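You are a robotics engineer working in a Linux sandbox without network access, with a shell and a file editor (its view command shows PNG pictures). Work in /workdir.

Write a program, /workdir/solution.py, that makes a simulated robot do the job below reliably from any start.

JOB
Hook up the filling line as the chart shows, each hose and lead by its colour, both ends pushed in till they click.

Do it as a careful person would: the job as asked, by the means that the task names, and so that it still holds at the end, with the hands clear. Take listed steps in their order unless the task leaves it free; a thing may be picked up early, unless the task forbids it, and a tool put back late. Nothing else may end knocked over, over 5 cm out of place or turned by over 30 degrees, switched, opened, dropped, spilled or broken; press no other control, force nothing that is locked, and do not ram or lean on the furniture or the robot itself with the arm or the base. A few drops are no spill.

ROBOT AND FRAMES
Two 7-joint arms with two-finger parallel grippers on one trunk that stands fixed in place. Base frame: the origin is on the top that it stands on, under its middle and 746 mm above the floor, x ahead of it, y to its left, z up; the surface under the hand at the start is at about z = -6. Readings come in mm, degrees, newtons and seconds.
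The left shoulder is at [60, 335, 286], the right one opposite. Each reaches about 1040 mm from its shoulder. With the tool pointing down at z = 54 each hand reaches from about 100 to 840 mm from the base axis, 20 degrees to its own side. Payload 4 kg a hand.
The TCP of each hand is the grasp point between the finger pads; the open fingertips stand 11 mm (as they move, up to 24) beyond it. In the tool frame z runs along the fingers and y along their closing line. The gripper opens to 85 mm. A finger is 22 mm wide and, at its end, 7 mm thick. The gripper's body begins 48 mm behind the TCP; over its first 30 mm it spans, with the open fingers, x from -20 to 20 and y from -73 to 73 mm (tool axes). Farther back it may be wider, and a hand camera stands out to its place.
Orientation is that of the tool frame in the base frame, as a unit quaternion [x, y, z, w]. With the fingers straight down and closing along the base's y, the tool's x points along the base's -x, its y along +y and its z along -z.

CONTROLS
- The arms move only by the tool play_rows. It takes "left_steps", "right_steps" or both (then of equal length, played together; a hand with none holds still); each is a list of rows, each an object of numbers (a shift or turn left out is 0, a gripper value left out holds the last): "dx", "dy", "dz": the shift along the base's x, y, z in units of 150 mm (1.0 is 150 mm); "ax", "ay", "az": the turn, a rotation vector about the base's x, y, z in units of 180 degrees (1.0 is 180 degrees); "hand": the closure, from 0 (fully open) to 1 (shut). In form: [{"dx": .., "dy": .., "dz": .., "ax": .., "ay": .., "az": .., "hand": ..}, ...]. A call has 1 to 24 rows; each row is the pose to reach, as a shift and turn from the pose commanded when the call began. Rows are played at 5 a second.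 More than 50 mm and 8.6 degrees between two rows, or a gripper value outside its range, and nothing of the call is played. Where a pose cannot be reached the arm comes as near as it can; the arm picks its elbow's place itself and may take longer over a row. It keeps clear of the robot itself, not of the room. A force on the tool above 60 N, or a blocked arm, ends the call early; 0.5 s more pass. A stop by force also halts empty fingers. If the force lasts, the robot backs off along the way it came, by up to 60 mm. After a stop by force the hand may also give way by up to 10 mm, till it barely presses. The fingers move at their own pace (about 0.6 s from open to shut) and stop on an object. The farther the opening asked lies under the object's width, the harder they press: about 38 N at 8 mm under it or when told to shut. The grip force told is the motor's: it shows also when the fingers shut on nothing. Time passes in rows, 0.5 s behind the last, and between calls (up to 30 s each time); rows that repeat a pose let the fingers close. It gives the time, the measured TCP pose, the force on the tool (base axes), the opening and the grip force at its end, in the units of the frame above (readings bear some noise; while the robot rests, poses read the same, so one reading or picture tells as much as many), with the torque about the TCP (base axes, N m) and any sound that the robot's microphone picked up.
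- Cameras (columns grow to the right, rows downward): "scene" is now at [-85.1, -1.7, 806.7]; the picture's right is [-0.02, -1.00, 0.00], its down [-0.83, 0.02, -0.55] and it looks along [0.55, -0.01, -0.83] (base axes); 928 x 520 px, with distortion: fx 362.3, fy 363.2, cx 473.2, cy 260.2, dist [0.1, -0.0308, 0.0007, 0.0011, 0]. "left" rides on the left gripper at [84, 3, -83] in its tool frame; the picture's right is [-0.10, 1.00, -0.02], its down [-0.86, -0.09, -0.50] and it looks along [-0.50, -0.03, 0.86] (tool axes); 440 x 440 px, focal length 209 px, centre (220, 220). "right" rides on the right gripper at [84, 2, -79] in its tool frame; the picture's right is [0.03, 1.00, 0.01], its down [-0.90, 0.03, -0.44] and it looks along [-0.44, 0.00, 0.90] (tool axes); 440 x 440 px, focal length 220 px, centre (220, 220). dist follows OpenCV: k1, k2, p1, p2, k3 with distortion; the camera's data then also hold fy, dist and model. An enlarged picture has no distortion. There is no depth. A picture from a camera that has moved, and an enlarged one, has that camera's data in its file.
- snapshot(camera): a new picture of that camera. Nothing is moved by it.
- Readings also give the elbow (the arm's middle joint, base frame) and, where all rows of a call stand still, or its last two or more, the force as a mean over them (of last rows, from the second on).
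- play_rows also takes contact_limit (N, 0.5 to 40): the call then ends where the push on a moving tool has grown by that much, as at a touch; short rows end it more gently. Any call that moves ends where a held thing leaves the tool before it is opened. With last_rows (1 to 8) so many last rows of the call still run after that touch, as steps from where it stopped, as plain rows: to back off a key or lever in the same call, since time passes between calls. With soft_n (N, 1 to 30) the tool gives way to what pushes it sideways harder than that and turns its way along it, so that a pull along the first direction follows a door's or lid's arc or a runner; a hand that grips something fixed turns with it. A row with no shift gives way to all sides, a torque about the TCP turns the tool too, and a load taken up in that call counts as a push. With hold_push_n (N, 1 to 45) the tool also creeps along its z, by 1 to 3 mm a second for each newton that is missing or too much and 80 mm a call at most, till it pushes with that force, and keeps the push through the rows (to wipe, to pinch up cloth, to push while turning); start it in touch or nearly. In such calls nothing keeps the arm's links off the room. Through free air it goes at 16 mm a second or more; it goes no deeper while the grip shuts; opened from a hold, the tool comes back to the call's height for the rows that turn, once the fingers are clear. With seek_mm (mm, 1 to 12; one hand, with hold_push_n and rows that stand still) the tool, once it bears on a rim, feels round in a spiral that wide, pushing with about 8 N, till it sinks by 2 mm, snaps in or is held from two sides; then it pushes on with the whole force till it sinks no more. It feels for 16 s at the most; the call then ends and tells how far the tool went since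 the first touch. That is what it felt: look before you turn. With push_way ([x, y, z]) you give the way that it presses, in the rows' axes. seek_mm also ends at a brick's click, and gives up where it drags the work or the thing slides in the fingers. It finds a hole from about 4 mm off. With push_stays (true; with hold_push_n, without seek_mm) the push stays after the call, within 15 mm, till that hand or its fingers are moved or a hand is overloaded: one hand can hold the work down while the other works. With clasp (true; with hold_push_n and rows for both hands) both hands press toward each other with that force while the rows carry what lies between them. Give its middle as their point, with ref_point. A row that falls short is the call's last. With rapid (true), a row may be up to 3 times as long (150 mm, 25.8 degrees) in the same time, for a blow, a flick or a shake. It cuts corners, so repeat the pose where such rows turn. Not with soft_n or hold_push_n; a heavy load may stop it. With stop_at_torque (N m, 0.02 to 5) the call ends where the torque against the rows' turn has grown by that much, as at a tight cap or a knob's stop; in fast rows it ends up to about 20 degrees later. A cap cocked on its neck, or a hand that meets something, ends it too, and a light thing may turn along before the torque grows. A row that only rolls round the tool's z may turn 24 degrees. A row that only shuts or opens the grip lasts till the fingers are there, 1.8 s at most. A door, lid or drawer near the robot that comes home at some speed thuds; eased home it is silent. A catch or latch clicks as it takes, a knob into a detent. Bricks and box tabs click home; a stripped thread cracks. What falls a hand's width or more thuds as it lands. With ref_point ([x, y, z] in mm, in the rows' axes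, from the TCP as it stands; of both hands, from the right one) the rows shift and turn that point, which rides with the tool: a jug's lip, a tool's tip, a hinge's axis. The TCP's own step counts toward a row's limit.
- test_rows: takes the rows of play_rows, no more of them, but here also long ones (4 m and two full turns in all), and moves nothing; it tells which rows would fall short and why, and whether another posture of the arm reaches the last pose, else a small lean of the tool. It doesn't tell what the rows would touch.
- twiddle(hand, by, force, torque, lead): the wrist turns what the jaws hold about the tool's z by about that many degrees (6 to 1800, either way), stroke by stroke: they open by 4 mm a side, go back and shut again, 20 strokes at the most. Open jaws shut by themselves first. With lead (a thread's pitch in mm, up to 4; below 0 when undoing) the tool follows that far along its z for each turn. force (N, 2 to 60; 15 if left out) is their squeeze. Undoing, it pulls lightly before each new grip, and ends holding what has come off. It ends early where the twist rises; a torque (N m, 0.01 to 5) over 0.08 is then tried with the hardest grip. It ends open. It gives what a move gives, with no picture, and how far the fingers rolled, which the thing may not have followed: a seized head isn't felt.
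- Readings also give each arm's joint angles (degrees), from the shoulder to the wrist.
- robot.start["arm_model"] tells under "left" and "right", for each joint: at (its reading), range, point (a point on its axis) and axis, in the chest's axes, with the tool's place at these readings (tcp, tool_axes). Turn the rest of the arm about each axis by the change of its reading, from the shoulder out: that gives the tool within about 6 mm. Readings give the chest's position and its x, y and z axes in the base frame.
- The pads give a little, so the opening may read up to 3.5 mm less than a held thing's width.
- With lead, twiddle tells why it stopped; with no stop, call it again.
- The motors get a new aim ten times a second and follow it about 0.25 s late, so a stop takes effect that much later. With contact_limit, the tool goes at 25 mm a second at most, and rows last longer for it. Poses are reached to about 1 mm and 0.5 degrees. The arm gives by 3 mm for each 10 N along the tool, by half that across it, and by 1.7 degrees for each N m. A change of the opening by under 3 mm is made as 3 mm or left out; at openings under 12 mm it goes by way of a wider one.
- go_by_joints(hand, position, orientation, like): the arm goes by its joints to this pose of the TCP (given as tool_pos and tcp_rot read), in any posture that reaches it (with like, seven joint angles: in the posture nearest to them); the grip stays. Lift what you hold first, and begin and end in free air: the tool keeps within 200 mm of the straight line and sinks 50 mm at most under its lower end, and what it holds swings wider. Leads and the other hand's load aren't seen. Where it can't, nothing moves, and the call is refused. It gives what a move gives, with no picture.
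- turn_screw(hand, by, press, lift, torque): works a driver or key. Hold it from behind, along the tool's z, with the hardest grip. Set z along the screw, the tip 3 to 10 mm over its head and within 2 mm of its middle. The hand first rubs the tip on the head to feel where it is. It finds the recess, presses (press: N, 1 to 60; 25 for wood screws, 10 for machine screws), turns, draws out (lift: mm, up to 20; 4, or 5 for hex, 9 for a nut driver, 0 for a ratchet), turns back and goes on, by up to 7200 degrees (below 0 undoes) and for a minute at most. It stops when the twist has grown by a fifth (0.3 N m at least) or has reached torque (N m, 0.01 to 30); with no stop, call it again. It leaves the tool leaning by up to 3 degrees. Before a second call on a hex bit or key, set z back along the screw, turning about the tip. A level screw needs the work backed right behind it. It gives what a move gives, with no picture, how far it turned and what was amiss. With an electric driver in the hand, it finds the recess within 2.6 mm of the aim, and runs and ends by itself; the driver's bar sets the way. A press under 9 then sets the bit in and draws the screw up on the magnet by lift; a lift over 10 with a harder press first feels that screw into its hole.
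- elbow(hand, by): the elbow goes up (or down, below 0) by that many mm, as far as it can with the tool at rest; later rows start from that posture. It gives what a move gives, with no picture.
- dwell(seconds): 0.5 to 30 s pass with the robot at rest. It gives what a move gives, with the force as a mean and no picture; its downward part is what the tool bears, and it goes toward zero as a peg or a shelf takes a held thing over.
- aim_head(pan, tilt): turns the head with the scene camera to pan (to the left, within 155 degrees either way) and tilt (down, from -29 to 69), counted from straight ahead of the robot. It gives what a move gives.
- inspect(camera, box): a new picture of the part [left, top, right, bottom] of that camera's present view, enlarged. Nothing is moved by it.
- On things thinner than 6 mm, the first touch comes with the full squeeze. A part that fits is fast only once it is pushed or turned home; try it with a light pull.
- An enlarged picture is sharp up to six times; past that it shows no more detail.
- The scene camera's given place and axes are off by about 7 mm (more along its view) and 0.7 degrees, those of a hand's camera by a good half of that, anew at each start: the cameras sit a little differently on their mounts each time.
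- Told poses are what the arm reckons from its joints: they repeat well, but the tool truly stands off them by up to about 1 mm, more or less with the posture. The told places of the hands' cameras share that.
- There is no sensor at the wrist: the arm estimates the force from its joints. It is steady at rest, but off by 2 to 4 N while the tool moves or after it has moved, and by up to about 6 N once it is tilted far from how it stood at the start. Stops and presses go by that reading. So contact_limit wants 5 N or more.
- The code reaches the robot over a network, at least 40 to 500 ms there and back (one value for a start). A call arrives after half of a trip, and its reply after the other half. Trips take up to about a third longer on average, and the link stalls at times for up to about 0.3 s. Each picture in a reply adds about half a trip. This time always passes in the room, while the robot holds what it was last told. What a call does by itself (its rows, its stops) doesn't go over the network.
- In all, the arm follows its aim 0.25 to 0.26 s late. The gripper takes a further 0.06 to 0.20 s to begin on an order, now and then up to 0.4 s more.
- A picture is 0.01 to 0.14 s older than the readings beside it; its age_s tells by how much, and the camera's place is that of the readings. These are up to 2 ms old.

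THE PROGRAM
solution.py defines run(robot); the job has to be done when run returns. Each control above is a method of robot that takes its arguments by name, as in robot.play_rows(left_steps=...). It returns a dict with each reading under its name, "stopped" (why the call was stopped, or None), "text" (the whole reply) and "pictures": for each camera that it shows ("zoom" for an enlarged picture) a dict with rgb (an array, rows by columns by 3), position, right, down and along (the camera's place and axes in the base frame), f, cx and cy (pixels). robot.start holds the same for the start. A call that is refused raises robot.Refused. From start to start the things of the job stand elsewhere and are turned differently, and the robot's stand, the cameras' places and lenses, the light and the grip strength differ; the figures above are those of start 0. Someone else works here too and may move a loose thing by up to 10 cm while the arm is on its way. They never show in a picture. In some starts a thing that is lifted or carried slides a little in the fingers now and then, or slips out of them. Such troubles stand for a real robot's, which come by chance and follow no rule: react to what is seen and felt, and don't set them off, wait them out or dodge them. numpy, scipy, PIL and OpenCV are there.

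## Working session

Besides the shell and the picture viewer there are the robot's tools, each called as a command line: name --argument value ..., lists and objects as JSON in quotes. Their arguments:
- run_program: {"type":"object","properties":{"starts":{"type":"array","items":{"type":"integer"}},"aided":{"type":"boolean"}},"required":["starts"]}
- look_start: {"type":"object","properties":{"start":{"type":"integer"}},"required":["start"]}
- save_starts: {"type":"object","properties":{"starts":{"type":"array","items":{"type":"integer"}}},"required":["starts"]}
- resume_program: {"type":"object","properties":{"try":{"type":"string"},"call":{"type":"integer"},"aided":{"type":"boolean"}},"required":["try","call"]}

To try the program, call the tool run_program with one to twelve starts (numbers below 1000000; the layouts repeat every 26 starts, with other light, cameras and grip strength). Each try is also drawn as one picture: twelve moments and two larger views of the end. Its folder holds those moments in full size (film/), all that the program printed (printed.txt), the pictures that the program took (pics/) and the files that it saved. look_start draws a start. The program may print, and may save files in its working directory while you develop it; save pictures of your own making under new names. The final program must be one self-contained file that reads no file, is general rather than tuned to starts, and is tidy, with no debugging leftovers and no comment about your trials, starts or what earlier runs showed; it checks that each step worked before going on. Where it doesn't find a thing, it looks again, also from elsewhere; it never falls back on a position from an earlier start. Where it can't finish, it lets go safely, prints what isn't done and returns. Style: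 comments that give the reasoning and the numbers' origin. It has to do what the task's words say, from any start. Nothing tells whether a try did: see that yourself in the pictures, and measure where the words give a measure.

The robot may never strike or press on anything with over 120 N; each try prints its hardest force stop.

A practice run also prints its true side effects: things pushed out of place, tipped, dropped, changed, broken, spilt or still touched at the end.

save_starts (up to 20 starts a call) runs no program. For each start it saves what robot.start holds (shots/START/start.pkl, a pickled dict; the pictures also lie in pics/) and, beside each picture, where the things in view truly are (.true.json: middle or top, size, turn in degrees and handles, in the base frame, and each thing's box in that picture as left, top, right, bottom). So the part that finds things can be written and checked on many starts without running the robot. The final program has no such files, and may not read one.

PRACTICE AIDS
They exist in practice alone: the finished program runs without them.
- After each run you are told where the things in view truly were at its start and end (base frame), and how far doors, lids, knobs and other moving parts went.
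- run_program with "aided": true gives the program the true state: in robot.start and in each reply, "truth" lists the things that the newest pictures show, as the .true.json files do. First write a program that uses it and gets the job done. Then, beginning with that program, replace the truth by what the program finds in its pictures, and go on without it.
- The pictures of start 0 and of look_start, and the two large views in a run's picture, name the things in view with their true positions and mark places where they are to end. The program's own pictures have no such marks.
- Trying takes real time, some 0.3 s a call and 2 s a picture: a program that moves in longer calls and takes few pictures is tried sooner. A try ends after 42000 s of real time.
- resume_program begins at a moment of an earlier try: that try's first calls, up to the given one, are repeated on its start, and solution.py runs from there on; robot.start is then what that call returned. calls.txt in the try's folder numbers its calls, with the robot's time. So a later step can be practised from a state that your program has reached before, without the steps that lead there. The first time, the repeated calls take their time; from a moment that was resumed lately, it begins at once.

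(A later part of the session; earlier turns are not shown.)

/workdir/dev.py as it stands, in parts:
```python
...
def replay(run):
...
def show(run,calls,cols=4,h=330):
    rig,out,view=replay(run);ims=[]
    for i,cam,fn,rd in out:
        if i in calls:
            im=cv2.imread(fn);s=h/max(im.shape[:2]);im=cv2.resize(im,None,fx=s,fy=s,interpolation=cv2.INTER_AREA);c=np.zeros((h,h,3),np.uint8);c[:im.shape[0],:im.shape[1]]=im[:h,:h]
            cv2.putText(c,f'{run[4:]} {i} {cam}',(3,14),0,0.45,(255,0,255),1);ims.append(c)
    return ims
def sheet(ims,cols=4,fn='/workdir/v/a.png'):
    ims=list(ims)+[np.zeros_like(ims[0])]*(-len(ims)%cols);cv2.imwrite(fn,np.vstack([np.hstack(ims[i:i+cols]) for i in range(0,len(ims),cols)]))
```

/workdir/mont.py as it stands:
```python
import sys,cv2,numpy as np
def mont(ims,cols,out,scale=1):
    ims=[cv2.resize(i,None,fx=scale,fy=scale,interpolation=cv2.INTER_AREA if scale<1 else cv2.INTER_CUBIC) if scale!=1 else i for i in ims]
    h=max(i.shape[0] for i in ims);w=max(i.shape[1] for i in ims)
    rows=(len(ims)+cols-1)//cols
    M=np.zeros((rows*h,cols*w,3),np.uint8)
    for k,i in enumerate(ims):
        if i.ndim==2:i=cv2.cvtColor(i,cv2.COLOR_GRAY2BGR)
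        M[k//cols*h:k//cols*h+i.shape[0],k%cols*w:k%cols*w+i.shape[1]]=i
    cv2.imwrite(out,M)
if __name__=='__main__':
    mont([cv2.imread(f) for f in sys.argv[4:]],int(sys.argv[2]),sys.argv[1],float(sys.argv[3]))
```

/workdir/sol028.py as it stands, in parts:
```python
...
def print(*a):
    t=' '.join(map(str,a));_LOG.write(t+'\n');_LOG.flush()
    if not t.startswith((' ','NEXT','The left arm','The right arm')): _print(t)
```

```bash
cd /workdir && cat src/h_fit.py src/j_plug.py
```

```text
# ----------------------------------------------------------------- measuring a plug from close by

def lathe(colour):
    """A plug's profile from its cord to its tip: (x, radius, number of the paint from there on)."""
    s = SHAPES[colour]
    hose = s.cord > 3  # its coupler has a white ferrule and a black seal; a lead has a boot
    seal = [(5.3, s.pin, 2), (6.55, s.pin, 1)] if hose else []
    return np.array([(-TAIL - 1, s.cord, 0), (-TAIL, s.cord, hose), (-TAIL, s.cord + 0.4, hose), (-BODY, 4.85, 0),
                     (-BODY, 0.75 * s.body, 0), (3 - BODY, s.body, 0), (-1, s.body, 0), (0, s.body - 1, 0), (0, s.pin, 1),
                     *seal, (s.nose - 2.8, s.pin, 1), (s.nose, 0.55 * s.pin, 1), (s.nose, 0, 1)], float)


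def outline(colour, plug, eye):
    """Points on the edges that a plug shows to an eye, and the edges' directions there."""
    x, r, paint = lathe(colour).T
    e = plug.into(eye)
    frame = plug @ Pose(np.zeros(3), spin("x", np.degrees(np.arctan2(e[2], e[1]))))  # its y toward the eye
    e = frame.into(eye)
    dx, dr = np.diff(x), np.diff(r)
    # A band of the profile faces the eye where the cosine of the angle round the axis is over this.
    edge_on = (dx * r[:-1] + dr * (e[0] - x[:-1])) / np.maximum(dx * e[1], 1e-6)
    points, ways = [], []
    for k in range(len(dx)):
        if dx[k] > 1.9 and abs(edge_on[k]) < 1:
            for angle, share in itertools.product(np.arccos(edge_on[k]) * np.array([-1, 1]), np.arange(1, dx[k] - 0.7, 1.5) / dx[k]):
                out = np.array([0, np.cos(angle), np.sin(angle)])
                points.append([x[k] + share * dx[k], 0, 0] + (r[k] + share * dr[k]) * out)
                ways.append([dx[k], 0, 0] + dr[k] * out)
        for angle in np.linspace(0, 2 * np.pi, 2 * int(2 * r[k] + 2) if k else 0, endpoint=False):
            before, after = np.cos(angle) > edge_on[k - 1:k + 1]
            if before != after or before and paint[k - 1] != paint[k]:
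                points.append([x[k], r[k] * np.cos(angle), r[k] * np.sin(angle)])
                ways.append([0, -np.sin(angle), np.cos(angle)])
    points, ways = np.array(points), unit(ways)
    sight = points[:, None] + unit(e - points)[:, None] * np.arange(0.4, 40, 0.5)[:, None]
    free = (length(sight[..., 1:]) > np.interp(sight[..., 0], x, r, 0, 0) - 0.03).all(1)
    return frame.out(points[free]), ways[free] @ frame.rot.T


class Edges:
    """The colour edges of an enlarged picture, to which a plug's outline is fitted."""

    def __init__(self, view, line, near):
        self.view, self.line, self.scale = view, line, float(view.pixels_per_mm(near))
        # Dividing by the brightness round it makes an edge as strong in shadow as in light.
        light = view.rgb.astype(np.float32) + 10
        self.level = cv2.GaussianBlur(light.mean(-1), (0, 0), 2.5)
        image = 2 * light - light.mean(-1, keepdims=True)  # hue counts double, as shading has none
        self.slopes = {}
        for name, blur in (("coarse", max(0.45 * self.scale, 1.0)), ("fine", 1.2)):
            smooth = cv2.GaussianBlur(image, (0, 0), blur)
            self.slopes[name] = [cv2.Sobel(smooth, -1, *axis, scale=np.hypot(blur, 1) / 8) for axis in ((1, 0), (0, 1))]

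    def hide_hoses(self, but):
        """Mark the other hoses, which may hang across a plug that lies on the bench."""
        rgb = cv2.blur(self.view.rgb, (5, 5)) + 1.0
        shares = tints(rgb / np.median(rgb[::8, ::8], axis=(0, 1)))
        hoses = np.any([shares[name] > 0.7 for name in COLOURS[:4] if name != but], 0).astype(np.uint8)
        self.view.hidden |= cv2.dilate(hoses, np.ones((3, 3)), iterations=int(self.scale / 2) + 1)

    def contour(self, colour, plug):
        """The outline's points that aren't hidden or in a socket, with their normals."""
        points, ways = outline(colour, plug, self.view.pose.pos)
        keep = self.view.sample(points[None])[1][0] & (distance_to_line(self.line.into(points)) > 0.3)
        along = unit(self.view.project(points + 0.1 * ways) - self.view.project(points))
        return points[keep], (along[:, ::-1] * (1, -1))[keep]

    def strength(self, kind, uv, normals):
        """The change of colour along the normals at these pixels, and the brightness there."""
        uv = np.clip(uv, -10, 1e4).astype(np.float32)
        across = sum(cv2.remap(slope, uv, None, cv2.INTER_LINEAR) * normals[:, k, None] for k, slope in enumerate(self.slopes[kind]))
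        return length(across), cv2.remap(self.level, uv, None, cv2.INTER_LINEAR, borderValue=1e6)

    def scan(self, colour, plugs, shifts):
        """The best of these poses, each tried with all these shifts."""
        best = (-1.0, plugs[0])
        for plug in plugs:
            points, normals = self.contour(colour, plug)
            if len(points) > 10:
                strength = np.divide(*self.strength("coarse", self.view.project(points + shifts[:, None]), normals))
                score = (strength / (strength + 0.25)).mean(1)
                if score.max() > best[0]:
                    best = (score.max(), plug.shifted(shifts[score.argmax()]))
        return best[1]

    def matches(self, colour, plug, reach):
        """For each point of the outline: its normal, the pixel of the edge near it and that edge's weight."""
        points, normals = self.contour(colour, plug)
        if not len(points):
            return points, normals, normals, np.zeros(0)
        offsets = np.linspace(-1, 1, 41) * max(reach * self.scale, 2.5)
        uv = self.view.project(points) + offsets[:, None, None] * normals
        change, level = self.strength("fine", uv, normals)
        peaks = (change / level)[1:-1] * (change[1:-1] >= np.maximum(change[:-2], change[2:]))
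        best = (peaks / (peaks + 0.25) * (1 - 0.5 * (offsets[1:-1, None] / offsets[-1]) ** 2)).argmax(0)
        each = np.arange(len(points))
        return points, normals, uv[best + 1, each], ramp(peaks[best, each], 0.04, 0.15)


def nudged(plug, by):
    """A plug shifted along its own axes and turned about its middle, up and then to the left."""
    return plug @ Pose.aimed(np.subtract(by[:3], [BODY / 2, 0, 0]), by[4], by[3]) @ Pose([BODY / 2, 0, 0])


def fit_plug(colour, edges, plug, expected, doubt):
    """Draw a plug's pose onto the edges. What they leave open stays as expected, within the doubt
    (three shifts, two turns). Gives the pose and the share of its outline that lies on an edge."""
    middle = np.array([-BODY / 2, 0, 0])
    for reach in (1.5, 1.0, 0.7, 0.5):
        points, normals, uv, weights = edges.matches(colour, plug, reach)
        own = plug.into(points)

        def gaps(pose):
            return ((edges.view.project(pose.out(own)) - uv) * normals).sum(1) / edges.scale

        def misfit(by):
            pose = nudged(plug, by)
            miss = gaps(pose) * weights / 0.25
            off = np.r_[expected.into(pose.out(middle)) - middle, np.degrees(pose.ahead @ expected.rot)[:0:-1]]
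            return np.r_[miss / (1 + 2 * miss ** 2) ** 0.35, off / doubt]  # a false edge counts for little

        plug = nudged(plug, least_squares(misfit, np.zeros(5), max_nfev=10).x)
    return plug, (weights * (abs(gaps(plug)) < 0.4)).sum() / max(len(weights), 20)


def enlarged(arm, colour, plug, margin):
    ends = plug.out([(-TAIL, 0, 0), (SHAPES[colour].nose, 0, 0)])
    return Edges(arm.rig.look(arm.name, ends, margin), arm.rig.line, plug.pos)


def measure_lying(arm, colour, rough, play=8):
    """The pose of a loose plug from the hand's camera; None if no plug lies about there, within
    that play along its axis."""
    edges = enlarged(arm, colour, rough, play + 6)
    edges.hide_hoses(but=colour)
    rest = arm.rig.bench + SHAPES[colour].body
    sight = edges.view.pose.pos - rough.pos
    sight /= sight[2]
    flat = Pose.aimed(rough.pos + (rest - rough.pos[2]) * sight, rough.heading)
    # Most plugs lie flat and as the map shows. A slanting view puts the map far off, and a plug may
    # be propped on a cord or hang from its own; the search widens to these cases.
    for heights, rises, swings, more in (([rough.pos[2] - rest], [rough.rise], 16, 0), ([0], [0], 48, 8),
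                                         ((0, 7, 15, 25, 36), (-36, -24, -12, 0, 12, 24), 16, 0)):
        turned = [nudged(flat, [0, 0, 0, rise, swing]) for rise in rises for swing in range(-swings, swings + 1, 4)]
        shifts = lattice([*flat.rot.T[:2], sight], *(np.arange(-span - more, span + more + 0.1, 0.8) for span in (play, 4.8)), heights)
        plug, support = fit_plug(colour, edges, edges.scan(colour, turned, shifts), flat, (30, 30, 12, 15, 30))
        print("  lying", colour, P(plug), round(plug.pos[2] - rest, 1), round(support, 2))  #dev
        if support > 0.6:
            if plug.out([-BODY / 2, 0, 0])[2] < rest + 5 and abs(plug.rise) < 6:
                # The bench's height is known better than the plug's size in the picture tells it.
                plug = fit_plug(colour, edges, plug, flat, (30, 30, 0.1, 0.5, 30))[0]
            return plug
    return None


def measure_held(edges, colour, expected):
    """The pose of the plug in the fingers, where it may have slid or tipped; None if it isn't seen.
    It is taken to have tipped only if that fits clearly better."""
    best, least = None, 0.35
    for sinks, tips, doubt in (([0], [0], (3, 1, 0.6, 0.8, 0.5)), (range(-8, 7, 2), range(-40, 41, 4), (6, 1, 3, 12, 0.5))):
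        shifts = lattice(expected.rot.T, np.arange(-10, 10.1, 0.5), np.linspace(-1.5, 1.5, 5), sinks)
        first = edges.scan(colour, [nudged(expected, [0, 0, 0, tip, 0]) for tip in tips], shifts)
        plug, support = fit_plug(colour, edges, first, expected, doubt)
        print("  held", P(expected.inverse() @ plug), round(support, 2))  #dev
        if support > least:
            best, least = plug, support + 0.15
        if support > 0.7:
            break
    return best


def find_disc(edges, socket):
    """The socket as this picture shows it, by the rim of its grey disc round the plug. In an unlike
    posture the arm's reckoning differs from the survey's by up to 4 mm."""
    eye = socket.into(edges.view.pose.pos)
    angles = np.arctan2(eye[2], eye[1]) + np.linspace(-1.7, 1.7, 35)
    rim = socket.out(DISC * np.stack([0 * angles, np.cos(angles), np.sin(angles)], -1))
    normals = unit(np.gradient(edges.view.project(rim), axis=0))[:, ::-1] * (1, -1)
    shifts = lattice(socket.rot.T[1:], np.linspace(-3, 3, 31), np.linspace(-6, 6, 61))
    strength = np.divide(*edges.strength("fine", edges.view.project(rim + shifts[:, None]), normals))
    score = (strength / (strength + 0.05)).mean(1)
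    print("  disc", shifts[score.argmax()] @ socket.rot, round(score.max(), 2))  #dev
    return socket.shifted(shifts[score.argmax()])


def measure_standout(arm, colour, socket):
    """How far the body of the plug in a socket stands off the device; None if no plug is seen there."""
    edges = enlarged(arm, colour, socket @ Pose([-5, 0, 0]), 12)
    socket = find_disc(edges, socket)
    shifts = lattice(socket.rot.T[:2], np.arange(-SHAPES[colour].nose, 2.1, 0.4), np.linspace(-1, 1, 5))
    plug, support = fit_plug(colour, edges, edges.scan(colour, [socket @ Pose([-0.5, 0, 0])], shifts), socket, (10, 1, 0.2, 1, 2))
    print("  standout", P(socket.inverse() @ plug), round(support, 2))  #dev
    return -socket.into(plug.pos)[0] if support > 0.4 else None


# ------------------------------------------------------------ taking a plug and pushing it home

def slide_along(arm, colour, hold, plug):
    """Slide the open fingers to their place beside a plug. The cord that they shove off may take
    the plug along, so they look and follow it. Gives the hold as it then is."""
    for _ in range(4):
        if not arm.glide(hold.grasp, limit=10) and length(arm.pose.pos - hold.grasp.pos) > 4:
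            break
        now = measure_lying(arm, colour, plug, 28)
        if now is None:
            break
        hold, plug = hold._replace(handle=now @ plug.inverse() @ hold.handle), now
        if abs((arm.pose.pos - hold.grasp.pos) @ plug.ahead) < 2.5:
            return hold
    raise Trouble(f"the fingers did not get beside the {colour} plug")


def approach(arm, home, axis, distance):
    """Come along the axis to that distance from the tool's pose home. Friction in the joints leaves
    the tool up to 1 mm off its aim, by the way it moves, so the aim is mended while moving forward."""
    lack, twist = np.zeros(3), np.eye(3)
    for more in (9, 5, 2.5, 0):
        goal = home.shifted(-(distance + more) * axis)
        if not arm.glide(Pose(goal.pos + lack, twist @ goal.rot), limit=8):
            return False
        lack = lack + 0.8 * (goal.pos - arm.pose.pos)
        twist = turn(0.7 * turn_vector(goal.rot @ arm.pose.rot.T)) @ twist
    return True


def push(arm, home, axis, overrun, mouth=np.inf):
    """Push along the axis toward the tool's pose home, in short steps, till it clicks, the force is
    at its limit, the tool is past home by overrun or it is held up that far before home as the
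    socket's mouth is. Then take the force off. Gives whether it clicked and the greatest force."""
    rig = arm.rig
    heard, idle, hardest, surge = len(rig.heard), arm.force, 0.0, 0.0
    slack = Pose(arm.aim.pos - arm.pose.pos, arm.aim.rot @ arm.pose.rot.T)
    # The joints give under load, and so the aim has to lead off the axis for the push to be straight.
    jacobian = arm.kin.jacobian(arm.joints)
    give = (jacobian.T * JOINT_GIVE @ jacobian)[:, :3] * np.repeat([1000, np.degrees(1)], 3)[:, None]
    log = [(arm.aim.pos, arm.aim.rot, arm.pose.pos, arm.pose.rot, arm.force, arm._read("wrist_torque"), arm.joints)]; PUSHES.append((arm.name, home.pos, axis, log)); txt = []  #dev

    def ahead(step):
        return Pose(arm.aim.pos + step[:3], turn(step[3:]) @ arm.aim.rot)

    for _ in range(30):
        force, depth = idle - arm.force, (arm.pose.pos - home.pos) @ axis
        along = force @ axis
        hardest = max(hardest, along + surge)
        txt.append("%.1f:%.0f" % (depth, along) + ("+%.0f" % surge) * bool(surge) + "!" * ("snap" in rig.heard[heard:]))  #dev
        if along + surge > (HARDEST_PUSH if depth > -mouth else 13) or depth > overrun:
            break
        # It may click up to 2 mm before its shoulder bears; a moderate push closes that gap.
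        if "snap" in rig.heard[heard:] and (depth > -1 or along > 22 or surge):
            break
        if length(arm.aim.pos - arm.pose.pos) < 28:
            aside = force - along * axis
            aside *= ramp(length(aside), 1.5, 5)  # the reading is off by 2 to 4 N
            loaded = ramp(along, 1, 6)
            step = 3 * ((1 - loaded) * np.r_[axis, 0, 0, 0] + loaded * give @ axis / (axis @ give[:3] @ axis)) - 0.5 * give @ aside
            step[3:] += 0.5 * turn_vector(home.rot @ arm.pose.rot.T)
            stroke = [ahead(step)]
        else:
            # Stretched far, the arm is too soft to hold more at rest: with its aim 35 mm ahead it
            # counts as blocked. The rest of the force is given as a stroke that swells and ebbs.
            surge += 5
            stroke = [ahead(surge * give @ axis)] * 4 + [arm.aim]
        if not arm.glide(*stroke, step=5):
            break
        log.append((arm.aim.pos, arm.aim.rot, arm.pose.pos, arm.pose.rot, arm.force, arm._read("wrist_torque"), arm.joints))  #dev
    print("  push cap %.0f" % arm.kin.strength(arm.joints, axis), ((log[0][2] - home.pos) @ rig.line.rot)[1:].round(1), " ".join(txt), ((arm.pose.pos - home.pos) @ rig.line.rot)[1:].round(1))  #dev
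    arm.glide(Pose(arm.pose.pos + slack.pos, slack.rot @ arm.pose.rot), step=8)
    return "snap" in rig.heard[heard:], min(hardest, arm.kin.strength(arm.joints, axis) + 3)


def lined_up(tool, plug, socket):
    """The tool's pose that puts the plug it holds home in the socket, turned as little as may be."""
    twist = Rot.align_vectors([socket.ahead], [plug.ahead])[0].as_matrix()
    return Pose(socket.pos + twist @ (tool.pos - plug.pos), twist @ tool.rot)


def insert(arm, colour, k, socket, held):
    """Put the plug, which is held before the socket, into it. held is the plug's pose in the
    tool's frame. Gives whether it clicked; if not, it is at least so far in that it stays."""
    rig, shape, axis = arm.rig, SHAPES[colour], socket.ahead
    # The camera looks from behind and above, so a miss is most likely one in height.
    for aside, higher in ((0, 0), (0, 1.3), (0, -1.3), (0, 2.6), (0, -2.6), (1.3, 0), (-1.3, 0)):
        plug = arm.pose @ held
        view = rig.look(arm.name, [plug.out([-TAIL, 0, 0]), socket.pos], 10)
        plug = measure_held(Edges(view, rig.line, plug.pos), colour, plug)
        if plug is None or abs(arm.gap - 2 * shape.body) > 2.5:
            raise Trouble(f"the {colour} plug is no longer properly in the fingers")
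        view.hidden[:] = 0  # the hole shows in the narrow slot between the fingers
        hole = find_socket(view, rig.line, socket.pos, SOCKETS[k].hole, 6.5, SOCKETS[k].hole + 2)
        print("  hole", None if hole is None else socket.into(hole))  #dev
        mouth = Pose(socket.pos if hole is None else hole, socket.rot) @ Pose([0, aside, higher + 0.4])
        home, held = lined_up(arm.pose, plug, mouth), arm.pose.inverse() @ plug
        if not arm.plan([home.shifted(-30 * axis), home.shifted(-4 * axis)], arm.gap, from_here=True):
            raise Trouble(f"the {colour} plug has turned too far in the fingers")
        if not approach(arm, home, axis, shape.nose + 3):
            raise Trouble(f"something is in the way before {SOCKETS[k].label}")
        clicked, _ = push(arm, home, axis, 2.5, shape.nose - 0.8)
        if clicked:
            return True
        standout = measure_standout(arm, colour, mouth)
        if standout is not None and standout < shape.nose - 4:
            return False
        arm.glide(home.shifted(-34 * axis), step=5)
    raise Trouble(f"the {colour} plug does not go into {SOCKETS[k].label}")


def press_home(arm, colour, socket, grip):
    """Push a plug that sits part way in by its shoulder, where the fingers can't slide. They begin
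    open, beside its neck. Gives the force that it is known to have borne: the hardest if it clicked."""
    home = socket @ Pose([5 - BODY - 0.5, 0, 0]) @ grip
    standout = measure_standout(arm, colour, socket)
    if standout is None:
        return 0.0
    arm.settle(home.shifted(-(standout + 0.5) * socket.ahead), limit=8)
    arm.set_gap(0)
    clicked, force = push(arm, home, socket.ahead, 6)
    arm.set_gap(2 * SHAPES[colour].body + 10)
    return HARDEST_PUSH if clicked else force
```

```bash
cd /workdir && cat dev.py | head -80; cat ctx.sh; grep -n "NEXT\|Trying\|TOW\|HOOK\|lying white\|lying black" runs/028_start2014/log.txt | cut -c1-170 | sed -n 1,140p
```

```text
import glob,pickle,json,sys,time
for f in sorted(glob.glob('/workdir/src/*.py')): exec(compile(open(f).read(),f,'exec'))
from mont import mont
def start(s): return pickle.load(open(f'/workdir/shots/{s}/start.pkl','rb'))
np.set_printoptions(precision=2,suppress=True,linewidth=170)
import os
def pic(path):
    j=json.load(open(path[:-4]+'.json'));j=dict(j);j['rgb']=cv2.imread(path)[:,:,::-1].copy();return j
def pics(run,kind=''): return sorted(glob.glob(f'/workdir/runs/{run}/pics/*{kind}.png'))
def survey(run):
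    d=pickle.load(open(f'/workdir/runs/{run}/survey.pkl','rb'));d['L']=Pose.aimed(*d['line']);return d
def bgr(x): return np.clip(x,0,255).astype(np.uint8)[...,::-1].copy()
class Fake:
    "replays a run's state at the call that made a given picture"
    class Refused(Exception): pass
def replay(run):
    log=pickle.load(open(f'/workdir/runs/{run}/log.pkl','rb'));files=[p for p in pics(run) if not os.path.basename(p).startswith('000')]
    f=Fake();f.start=dict(log[0][2]);f.start['pictures']={c:pic(f'/workdir/runs/{run}/pics/000_{c}.png') for c in ('left','right','scene')}
    rig=Rig(f);out=[];rd=dict(f.start);k=0
    if os.path.exists(f'/workdir/runs/{run}/survey.pkl'):
        d=survey(run);rig.line=d['L']
        for n,a in rig.arms.items(): a.mount_error=Pose(*d['mounts'][n])
    for i,(n,a,rep) in enumerate(log[1:]):
        rd=dict(rd);rd.update(rep)
        for c in rep['pictures']:
            if k<len(files): out.append((i+1,a.get('camera',c),files[k],rd));k+=1
    def view(j):
        i,cam,fn,rd=out[j];rig.readings=rd;v=View(pic(fn));arm=rig.arms.get(cam)
        if arm is not None: v.pose=v.told@arm.mount_error
        rig._mask_robot(v,arm);return v
    return rig,out,view
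def truth(s):
    j=json.load(open(glob.glob(f'/workdir/shots/{s%26}/**/*scene.true.json',recursive=True)[0]))
    return [t for t in (j if isinstance(j,list) else j['things']) if 'plug' in t['name'] or 'coupler' in t['name']]
DRAW={'red':(0,0,255),'yellow':(0,255,255),'blue':(255,120,0),'green':(0,255,0),'white':(255,0,255),'black':(255,255,0)}
def drawmap(m,found):
    im=bgr(m.ratio*120);im[~m.shown]//=2
    P=lambda p:tuple(np.round(((m.line.into(p)[:2]-(m.FAR,m.RIGHT))/m.CELL)[::-1]).astype(int).tolist())
    for s in found:
        cv2.arrowedLine(im,P(s.pose.out([-29,0,0])),P(s.pose.out([25,0,0])),(255,0,255),1,tipLength=0.2)
        for p in s.path[::2]: cv2.circle(im,P(p),1,DRAW[s.colour],-1)
    return im[::-1,::-1].copy()
def P(p): return f"{p.pos.round(1)} h{p.heading:.1f} r{p.rise:.1f}"
exec(open('/workdir/devrec.py').read().split('def describe')[1].split('def final_picture')[0].join(['def describe','']))
WIRING={'red':[0,1],'yellow':[2,3],'blue':[4,8],'green':[5,9],'white':[6,10],'black':[7,11]}
def job_of(rig):
    J=Job.__new__(Job);J.rig=rig;J.arms=list(rig.arms.values());J.survey=Survey(rig);J.wiring=WIRING;J.loose=[];J.visited=[];J.snags=[];J.last_seen={};J.rng=np.random.default_rng(0);J.lost={c:0 for c in COLOURS};J.attempts=dict(J.lost);return J
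def at_call(out,c): return [j for j,o in enumerate(out) if o[0]==c][0]
def loglines(run): return open(f'/workdir/runs/{run}/log.txt').read().splitlines()
def show(run,calls,cols=4,h=330):
    rig,out,view=replay(run);ims=[]
    for i,cam,fn,rd in out:
        if i in calls:
            im=cv2.imread(fn);s=h/max(im.shape[:2]);im=cv2.resize(im,None,fx=s,fy=s,interpolation=cv2.INTER_AREA);c=np.zeros((h,h,3),np.uint8);c[:im.shape[0],:im.shape[1]]=im[:h,:h]
            cv2.putText(c,f'{run[4:]} {i} {cam}',(3,14),0,0.45,(255,0,255),1);ims.append(c)
    return ims
def sheet(ims,cols=4,fn='/workdir/v/a.png'):
    ims=list(ims)+[np.zeros_like(ims[0])]*(-len(ims)%cols);cv2.imwrite(fn,np.vstack([np.hstack(ims[i:i+cols]) for i in range(0,len(ims),cols)]))
#!/bin/bash
# lines before each trouble
grep -v "another way" runs/$1/log.txt | grep -B${2:-4} -E "Trying again|Stopped|JUDGE.*(False|None)" | cut -c1-${3:-190}
1:NEXT green [(12, [-126.0, -493.0], 'right')] call 47
3:  HOOK right PUMP B swing -83 at [-125. -485.    8.] h83 lean 10 roll 0 endroll 0 open 28 slide 0 cost 5.3 to [-120. -310.]
12:NEXT green [(22, [-211.0, -594.0], 'left')] call 83
14:  HOOK left NOZZLES B swing 94 at [-214. -583.    8.] h-94 lean 20 roll 0 endroll -15 open 28 slide 0 cost 7.6 to [-120. -520.]
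32:NEXT black [(34, [-134.0, -242.0], 'left'), (16, [-20.0, -486.0], None), (13, [-229.0, -641.0], 'right')] call 158
33:  lying black [ 252.8 -513.9   -1.1] h-96.9 r0.0 0.0 0.0
34:  lying black [ 252.8 -513.9   -1.1] h-96.9 r0.0 0.0 0.0
35:  lying black [ 252.8 -513.9   -1.1] h-96.9 r0.0 0.0 0.0
36:Trying again, since the black plug is not where it was seen.
37:NEXT black [(33, [-134.0, -242.0], 'left'), (16, [-24.0, -479.0], None)] call 170
38:  lying black [ 459.  -351.     9.9] h92.9 r15.1 11.0 0.85
39:  TOW right r 7 at [ -23. -505.   10.] h-86 lean 35 roll 24 endroll 24 open 20 slide -26 cost 16.3 to [-181. -507.] []
40:  lying black [ 461.  -346.2   11.1] h104.4 r17.8 12.2 0.52
41:  lying black [ 458.3 -349.4    6.2] h92.1 r9.6 7.3 0.76
42:  lying black [ 461.8 -370.4   12.5] h89.4 r4.9 13.6 0.53
43:  lying black [ 466.5 -403.    -4.5] h86.0 r-4.7 -3.4 0.54
44:  lying black [ 457.5 -342.9    8.9] h98.4 r26.1 10.0 0.7
46:Trying again, since the fingers did not close on the black cord alone.
47:NEXT black [(33, [-132.0, -243.0], 'left'), (37, [-15.0, -483.0], None)] call 190
48:  lying black [ 356.7 -111.8   -0.1] h72.5 r-2.0 0.9 0.93
49:  HOOK left PUMP POWER swing -74 at [-131. -236.    7.] h74 lean 10 roll 0 endroll 0 open 26 slide 0 cost 2.2 to [-120. -405.]
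50:  lying black [ 357.3 -111.5   -0.6] h72.6 r-0.1 0.5 0.93
58:NEXT black [(0, [-15.0, -483.0], None)] call 222
59:  lying black [ 468.9 -353.9    7.5] h89.9 r8.6 8.6 0.79
60:  TOW right r 2 at [ -15. -538.    2.] h35 lean 20 roll 0 endroll 0 open 22 slide 0 cost 5.9 to [-143. -615.] []
62:NEXT black [(11, [-127.0, -572.0], 'right'), (40, [-16.0, -476.0], None)] call 240
63:  lying black [ 356.3 -442.3   -0.2] h71.7 r0.3 0.9 0.9
64:  HOOK right BATTERY POWER swing 287 at [-127. -567.    7.] h73 lean 10 roll 0 endroll 0 open 26 slide 0 cost 8.1 to [ -70. -665.]
65:  lying black [ 356.5 -442.3   -0.2] h71.6 r-0.5 0.9 0.92
73:NEXT white [(36, [-236.0, -227.0], 'left'), (43, [-12.0, -551.0], None)] call 279
74:  lying white [259.9 -91.5   3.9] h160.4 r-4.6 5.0 0.88
75:  HOOK left PUMP START swing -161 at [-229. -218.   12.] h161 lean 10 roll 0 endroll 0 open 26 slide 0 cost 3.5 to [-120. -360.]
76:  lying white [259.9 -91.3   2.2] h160.5 r-3.2 3.2 0.92
85:NEXT white [(20, [-10.0, -578.0], None)] call 313
86:  lying white [ 475.1 -446.1    7.1] h-39.8 r5.1 8.2 0.85
87:  TOW right r 7 at [ -33. -549.   12.] h141 lean 0 roll -17 endroll -17 open 20 slide 0 cost 9.5 to [-186. -559.] []
88:  lying white [ 474.1 -441.6   -0.9] h-51.0 r-2.8 0.2 0.18
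89:  lying white [ 473.5 -442.    -1.1] h-48.7 r-3.0 -0.0 0.2
90:  lying white [ 474.1 -441.5   -1. ] h-50.4 r-2.5 0.1 0.18
91:Trying again, since the white plug has moved.
92:NEXT white [(30, [-10.0, -578.0], None)] call 328
93:  lying white [ 473.7 -445.3    6.6] h-39.8 r7.8 7.7 0.9
94:  TOW right r 7 at [ -34. -549.   10.] h141 lean 0 roll -17 endroll -17 open 20 slide 0 cost 8.2 to [-187. -559.] []
95:  lying white [ 473.5 -447.4    2.4] h-40.2 r1.9 3.5 0.88
98:Trying again, since a finger came down on something beside the white cord.
99:NEXT white [(40, [-10.0, -578.0], None)] call 343
100:  lying white [ 473.6 -445.1    6.7] h-39.8 r7.9 7.8 0.89
101:  TOW right r 7 at [ -34. -549.   10.] h141 lean 0 roll -17 endroll -17 open 20 slide 14 cost 10.2 to [-188. -558.] []
102:  lying white [ 473.4 -447.3    3. ] h-40.9 r3.0 4.1 0.91
104:Trying again, since the fingers did not get beside the white plug.
105:NEXT white [(50, [-10.0, -578.0], None)] call 358
106:  lying white [ 473.8 -445.2    6.7] h-39.9 r7.9 7.7 0.89
107:  TOW right r 7 at [ -34. -549.   10.] h141 lean 0 roll -24 endroll -24 open 20 slide -8 cost 12.5 to [-187. -558.] []
108:  lying white [ 473.4 -447.1    1. ] h-40.5 r1.1 2.0 0.85
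111:Trying again, since a finger came down on something beside the white cord.
112:NEXT white [(60, [-10.0, -578.0], None)] call 373
113:  lying white [ 474.4 -445.7    7. ] h-39.4 r5.4 8.1 0.82
114:  TOW right r 7 at [ -34. -549.   12.] h142 lean 0 roll -17 endroll -17 open 20 slide 26 cost 13.4 to [-168. -484.] []
115:  lying white [ 472.3 -447.7    5.2] h-41.7 r7.5 6.3 0.93
116:  lying white [ 471.5 -444.3   -1.1] h-41.7 r-0.0 -0.0 0.0
117:  lying white [ 471.5 -444.3   -1.1] h-41.7 r0.0 0.0 0.0
118:  lying white [ 471.5 -444.3   -1.1] h-41.7 r0.0 0.0 0.0
119:Trying again, since the fingers did not get beside the white plug.
120:NEXT white [(70, [-10.0, -578.0], None)] call 389
121:  lying white [ 473.8 -445.6    5.6] h-39.4 r4.4 6.7 0.86
122:  TOW right r 7 at [ -34. -549.   11.] h142 lean 0 roll -17 endroll -17 open 20 slide 38 cost 13.0 to [-169. -484.] []
123:  lying white [ 472.3 -447.     4.3] h-41.7 r6.7 5.4 0.94
124:  lying white [ 470.9 -444.    -1.1] h-41.7 r0.0 0.0 0.01
125:  lying white [ 470.9 -444.    -1.1] h-41.7 r0.0 0.0 0.01
126:  lying white [ 470.9 -444.    -1.1] h-41.7 r0.0 0.0 0.01
127:Trying again, since the fingers did not get beside the white plug.
128:NEXT white [(80, [-10.0, -578.0], None)] call 405
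129:  lying white [ 473.7 -445.3    7.4] h-39.3 r8.2 8.4 0.9
130:  TOW right r 7 at [ -34. -549.   11.] h142 lean 0 roll -17 endroll -17 open 20 slide 50 cost 15.1 to [-187. -559.] []
131:  lying white [ 472.7 -446.    -0.1] h-39.6 r0.0 0.9 0.91
133:Trying again, since the fingers did not get beside the white plug.
134:NEXT white [(90, [-10.0, -578.0], None)] call 420
135:  lying white [ 474.  -445.5    7.6] h-39.3 r8.5 8.6 0.89
136:Trying again, since no hand can get at the white plug.
137:NEXT blue [(9, [-358.0, -364.0], 'left'), (30, [-282.0, 15.0], 'left')] call 428
139:  HOOK left NOZZLES A swing 106 at [-355. -355.    8.] h-106 lean 10 roll 0 endroll -15 open 28 slide 0 cost 4.7 to [-120. -475.]
148:NEXT blue [(5, [-291.0, -271.0], 'left')] call 465
150:  HOOK left PUMP A swing -125 at [-288. -261.    8.] h125 lean 10 roll 0 endroll 0 open 28 slide 0 cost 2.9 to [-120. -265.]
159:NEXT white [(100, [-10.0, -578.0], None)] call 499
160:  lying white [ 473.8 -445.5    7.3] h-39.3 r8.3 8.4 0.89
161:  TOW right r 7 at [ -34. -549.   11.] h142 lean 0 roll -17 endroll -17 open 20 slide 0 cost 8.9 to [-166. -634.] []
162:  lying white [ 473.1 -447.3    2.6] h-40.1 r2.3 3.7 0.89
165:Trying again, since a finger came down on something beside the white cord.
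166:NEXT red [(32, [-185.0, 44.0], 'left'), (17, [-72.0, -192.0], 'left')] call 514
168:  HOOK left FILTER IN swing 79 at [ -69. -186.    8.] h-79 lean 10 roll 0 endroll 0 open 28 slide 0 cost 2.6 to [-120. -100.]
177:NEXT red [(7, [-201.0, 34.0], 'left')] call 549
179:  HOOK left URN OUT swing -119 at [-193.   41.    8.] h119 lean 10 roll 0 endroll 0 open 22 slide 8 cost 7.0 to [-70.  -0.]
189:NEXT yellow [(29, [-154.0, -144.0], 'left'), (16, [-68.0, 87.0], 'left')] call 587
191:  HOOK left FILTER OUT swing -83 at [-61.  88.  11.] h83 lean 10 roll 0 endroll 0 open 28 slide 0 cost 2.4 to [-120. -150.]
200:NEXT yellow [(12, [-215.0, -118.0], 'left')] call 622
202:  HOOK left PUMP IN swing 215 at [-210. -111.    8.] h145 lean 10 roll 0 endroll 0 open 28 slide 0 cost 6.2 to [ -70. -220.]
212:NEXT white [(110, [-10.0, -578.0], None)] call 664
213:  lying white [ 474.  -445.3    7.2] h-39.4 r8.0 8.3 0.89
214:  TOW right r 7 at [ -34. -549.   11.] h142 lean 0 roll -17 endroll -17 open 20 slide 0 cost 9.8 to [-166. -633.] []
215:  lying white [ 473.2 -451.8   13.5] h-43.4 r11.5 14.5 0.66
217:Trying again, since the fingers did not close on the white cord alone.
218:NEXT white [(120, [-10.0, -578.0], None)] call 680
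219:  lying white [ 473.6 -445.4    7.1] h-39.3 r8.1 8.2 0.9
220:  TOW right r 7 at [ -34. -549.   11.] h142 lean 0 roll -17 endroll -17 open 20 slide 8 cost 12.9 to [-188. -559.] []
221:  lying white [ 473.2 -447.5    3.4] h-40.4 r3.0 4.5 0.93
222:  lying white [ 473.1 -445.7   -1.1] h-39.4 r0.0 0.0 0.0
223:  lying white [ 473.1 -445.7   -1.1] h-39.4 r0.0 0.0 0.0
224:  lying white [ 473.1 -445.7   -1.1] h-39.4 r-0.0 -0.0 0.0
225:Trying again, since the fingers did not get beside the white plug.
226:NEXT white [(130, [-10.0, -578.0], None)] call 696
227:  lying white [ 474.2 -445.8    6. ] h-39.4 r4.9 7.0 0.84
228:  TOW right r 7 at [  -9. -569.   14.] h-39 lean 0 roll 17 endroll 17 open 20 slide -20 cost 13.5 to [-134. -639.] []
229:  lying white [ 469.1 -444.6    1.8] h-39.0 r-2.4 2.9 0.98
230:  lying white [ 470.5 -445.     0.1] h-39.5 r-0.6 1.2 0.98
232:NEXT white [(4, [-131.0, -665.0], 'right'), (140, [-13.0, -570.0], None)] call 717
233:  lying white [ 345.4 -525.1    2.2] h-35.0 r-3.4 3.2 0.89
234:  HOOK right SWITCH START swing 34 at [-135. -651.    7.] h-34 lean 10 roll 0 endroll 0 open 26 slide 0 cost 3.4 to [-120. -590.]
235:  lying white [ 344.8 -524.6    1.5] h-35.0 r-2.5 2.5 0.94
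```

```bash
cd /workdir && cat src/i_move.py
```

```text
# ------------------------------------------------------------------- planning grasps and carries

FINGER = 7.0  # a fingertip's thickness
PINCH = Pose([-5 - PAD_HALF, 0, 0])  # the middle of the pads on a plug
CARRY_HEIGHT = 75.0  # of a carried plug: the fingertips then pass 15 mm over those in their sockets
BARE = 12.0  # so many mm2 of clutter are only blur
USUAL_PUSH, HARDEST_PUSH = 34.0, 47.0  # most plugs click at under 30 N; no push fit takes over 45
BOW = 160.0  # a hooked-up cord hangs out at most so far before the devices
HOVER, LOOK = 28.0, 110.0  # heights over the grasp for the last and the first look at a plug


class Hold(namedtuple("Hold", "handle radius grip opening slide way")):
    """A way to take and move something. handle: its frame; grip: the tool in that frame; slide: how
    far ahead of the grasp the fingers come down; way: the handle's later poses."""

    @property
    def grasp(self):
        return self.handle @ self.grip

    @property
    def tools(self):
        return [pose @ self.grip for pose in self.way]

    def over(self, height):
        """The tool that high over where it comes down, drawn up in the plane of its pads."""
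        across = self.grasp.rot[:, 1]
        return self.grasp.shifted(self.slide * unit(self.handle.ahead * (1, 1, 0)) + height * unit(UP - across * across[2]))


Move = namedtuple("Move", "cost arm posture hold")


def grip_frame(radius, lean, roll, opening):
    """The tool in a plug's frame. It leans back, so that its body clears the devices and its camera
    looks over the plug at the socket. The fingers stay 5 mm behind the front and 1 mm over the bench."""
    rot = spin("x", roll) @ spin("y", -lean) @ FINGERS_DOWN
    lean, tilt = np.radians([lean, abs(roll)])
    depth = (radius - min(1.0, radius / 5) - (opening / 2 + FINGER) * np.sin(tilt)) / np.cos(tilt)
    tips = spin("x", roll) @ [-5 - PAD_HALF * np.cos(lean), 0, PAD_HALF * np.sin(lean) - depth]
    return Pose(tips - rot[:, 2] * fingertip(2 * radius), rot)


def cheapest_move(arms, choices, push=None):
    """The best of the choices (penalty, hold) that an arm can do, or None."""
    best, barred = None, set()
    for penalty, hold in sorted(choices, key=lambda choice: choice[0]):
        if best is not None and penalty + 3 > best.cost:
            break
        for arm in arms:
            if (arm, hold[:5]) in barred or not all(len(arm.options(tool, hold.opening)[0]) for tool in (hold.grasp, hold.over(0))):
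                barred.add((arm, hold[:5]))
            elif len(arm.options(hold.tools[-1], hold.opening)[0]):
                plan = arm.plan([hold.over(LOOK), hold.over(HOVER), hold.grasp] + hold.tools, hold.opening, push=push)
                if plan and (best is None or plan[0] / 3 + penalty < best.cost):
                    best = Move(plan[0] / 3 + penalty, arm, plan[1][0], hold)
    return best


def carry_way(line, plug, k, swing, detour, roll):
    """A plug's poses from the bench into socket k: up, across to a place that far before the socket
    while it turns by swing, then forward and down. It turns about its cord, so as not to pull on it."""
    start = line.inverse() @ plug
    way = [Pose([*start.pos[:2], CARRY_HEIGHT], start.rot)]
    first, last = start.out(KNEE), KNEE + (-detour, SOCKETS[k].y, 0)
    for s in np.linspace(0, 1, int(max(length(last - first) / 70, abs(swing) / 25)) + 2):
        knee = Pose.aimed(last + (first - last) * (1 - s) ** 1.5, s * swing - swing, (1 - s) * start.rise, s * roll)
        x, y, _ = knee.out(-KNEE)
        way.append(Pose([min(x, -detour), y, CARRY_HEIGHT], knee.rot))
    way += [Pose.aimed(SOCKET_PLACES[k] + (x, 0, z), 0, 0, roll) for x, z in ((-34, CARRY_HEIGHT - SOCKET_HEIGHT), (-34, 0), (0, 0))]
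    way = [line @ pose for pose in way]
    for pose in way[:-4]:  # far out, the arm reaches that high only with its wrist drawn back
        pose.rot = turn(15 * ramp(length(pose.pos), 550, 750) * unit(np.cross(pose.pos, UP))) @ pose.rot
    return way


def landings(bench, colour, handle, radius, bold):
    """Where the fingers can come down on the bare bench, as (penalty, opening, slide). If a cord lies
    beside the handle, they come down ahead of it or behind it and shove the cord off as they slide
    to their place. With bold, the least cluttered place will do where none is bare."""
    wide, narrow = 2 * radius + 12, 2 * radius + 6

    def clutter(opening, slide):
        outside = opening / 2 + FINGER + (5 if opening == wide else 1.5)  # wide only where there is room to spare
        snagged = any(length(place - (handle @ PINCH).out([slide, 0, 0])) < 8 and opening >= width for place, width in bench.snags)
        return bench.clutter(colour, handle, slide - 29, slide - 2, radius + 1.5, outside) + 500 * snagged

    if clutter(narrow, 0) < BARE:
        return [(penalty, opening, 0) for penalty, opening in enumerate((wide, narrow)) if clutter(opening, 0) < BARE]
    areas = {slide: clutter(narrow, slide) for slide in range(-42, 61, 6)}
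    nearest = [min((slide for slide in areas if slide * way > 0 and areas[slide] < BARE), key=abs, default=None) for way in (1, -1)]
    found = [(2 + abs(slide) / 12, narrow, slide + 2 * np.sign(slide)) for slide in nearest if slide is not None]
    if bold:
        found.append((12, narrow, min(areas, key=lambda slide: areas[slide] + abs(slide))))
    return found


def plan_hookup(rig, colour, plug, places, k, swing, anchor):
    """How to take a plug and bring it to socket k. places: its landings; anchor: where its cord is fast, if it is."""
    radius, choices = SHAPES[colour].body, []
    slack = 0.92 * SHAPES[colour].reach - 40  # up to this span between its knees the cord isn't taut
    for roll, end_roll, (rank, detour) in itertools.product((0, -8, 8), (0, -15, 15, -30, 30), enumerate((120, 70, 180))):
        way = carry_way(rig.line, plug, k, swing, detour, end_roll - roll)
        spans = [0 if anchor is None else length(pose.out(KNEE) - anchor) for pose in way]
        if spans[-4] < slack and max(spans) < max(slack, spans[0] + 5):
            for (penalty, opening, slide), (lean, dislike) in itertools.product(places, ((10, 0), (20, 2), (30, 4), (5, 4))):
                if not roll or opening == places[-1][1]:
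                    penalty += dislike + abs(roll) / 2 + abs(end_roll) / 7 + 1.5 * rank
                    choices.append((penalty, Hold(plug, radius, grip_frame(radius, lean, roll, opening), opening, slide, way)))
    return cheapest_move(rig.arms.values(), choices, USUAL_PUSH * rig.line.ahead)


def awkwardness(rig, bench, colour, plug, k):
    """How bad a place is for a loose plug that belongs in socket k: near the devices, other cords
    or the robot's feet, or too far for the arm that reaches that socket."""
    x, y, _ = rig.line.into(plug.pos)
    feet = np.array([arm.kin.shoulder[:2] for arm in rig.arms.values()])
    wrist, socket = plug.out([-70, 0, 0])[:2], rig.line.out(SOCKET_PLACES[k])[:2]  # the wrist reaches out 730 mm
    stretch = (ramp(length(wrist - feet), 620, 940) + ramp(length(socket - feet), 780, 1100)).min()
    to_feet = min(*length(plug.pos[:2] - feet), length(plug.pos[:2]))
    return (10 * ramp(-x, 110, 30) + 5 * ramp(bench.clutter(colour, plug, -50, 20, 0, 35), 0, 300)
            + 10 * ramp(to_feet, 210, 90) + 15 * stretch + 100 * (x < -430 or not -900 < y < 230))


def plan_tow(rig, bench, seen, k, swing, anchor, among_bows, traps, rng):
    """How to draw a plug that can't be taken as it lies to a better place: by its body, with the
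    hand at any slant, or else by its cord. Among the bows of other cords it is lifted over
    them, or from under them (traps) drawn out backward by its cord. With rng, the choice varies."""
    colour, plug, shape = seen.colour, seen.pose, SHAPES[seen.colour]
    middle = plug @ PINCH
    spots = [(0, middle, shape.body, (0, -10, 10, -17, 17, -24, 24))]
    spots += [(5 * n + 20, Pose.aimed(seen.path[n], bearing(seen.path[n - 3] - seen.path[n + 3])), shape.cord, [0])
              for n in (4, 8, 13, 20, 28, 36) if n + 3 < len(seen.path)]
    spots = [spot for spot in spots if all(spot[0] > seen.under[other] + 40 for other in traps)]
    first = 0 if rng is None or not spots else rng.integers(len(spots))
    for slack, spot, radius, rolls in spots[first:] + spots[:first]:
        goals = []
        for heading, distance in itertools.product(range(0, 360, 30), (60, 100, 150)):
            shift = distance * spin("z", heading)[:, 0]
            span, new_span = (0, 0) if anchor is None else length([spot.pos - anchor, spot.pos + shift - anchor])
            # A plug goes along with the first 60 mm of its cord, and trails after a farther part.
            trail = middle.pos - spot.pos - shift * (slack > 60)
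            if new_span < shape.reach - slack - 15 and (slack <= 60 or length(trail) > slack + 45):
                twist = 0 if slack else np.clip(swing, -30, 30)
                ends = Pose.aimed(spot.pos + shift + unit(trail) * slack, bearing(trail) if slack else plug.heading + twist)
                springing = max(span - new_span, 0) / distance  # a cord that is bent toward its fast end springs back
                cost = awkwardness(rig, bench, colour, ends @ PINCH.inverse(), k) + distance / 100 + 3 * springing
                cost += 10 * len(traps) * ramp(-rig.line.into(ends.pos)[0], BOW + 20, 60)
                goals.append((cost + (0 if rng is None else rng.uniform(0, 4)), shift, twist))
        choices = []
        for facing in (0, 180):
            to_handle = Pose.aimed([0, 0, 0], facing) @ PINCH.inverse()
            handle = spot @ to_handle
            places = [place for place in landings(bench, colour, handle, max(radius, 5), False) if not slack or place[2] == 0]
            for (penalty, opening, slide), lean, roll in itertools.product(places, (0, 20, 35), rolls):
                grip = grip_frame(radius, lean, roll, opening)
                for cost, shift, twist in sorted(goals, key=lambda goal: goal[0])[:5]:
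                    way = [Pose.aimed(np.r_[(spot.pos + s * shift)[:2], rig.bench + radius + lift], spot.heading + s * twist) @ to_handle
                           for s, lift in (((0, 55), (0.5, 55), (1, 55), (1, 1)) if among_bows and not slack else
                                           ((0.15, 0 if roll else 18), (0.5, 18), (1, 18), (1, 1)))]
                    choices.append((penalty + cost + lean / 20 + abs(roll) * opening / 100, Hold(handle, radius, grip, opening, slide, way)))
        move = cheapest_move(rig.arms.values(), choices)
        if move:
            return move
    return None
```

```bash
cd /workdir && rm -f v/a.png && cat > t31.py <<'E'
from dev import *
run='028_start2014'
rig,out,view=replay(run)
print([(i,cam) for i,cam,fn,rd in out if 313<=i<=345 or 696<=i<=716])
ims=show(run,[i for i,cam,fn,rd in out if (313<i<=343 or 697<=i<=712) and cam!='scene'],h=380)
sheet(ims[:12],4)
E
python3 t31.py
```

```text
[(313, 'scene'), (316, 'right'), (317, 'right'), (323, 'right'), (327, 'scene'), (328, 'scene'), (331, 'right'), (332, 'right'), (336, 'right'), (342, 'scene'), (343, 'scene'), (696, 'scene'), (699, 'right'), (700, 'right'), (706, 'right'), (709, 'right'), (716, 'scene')]
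```

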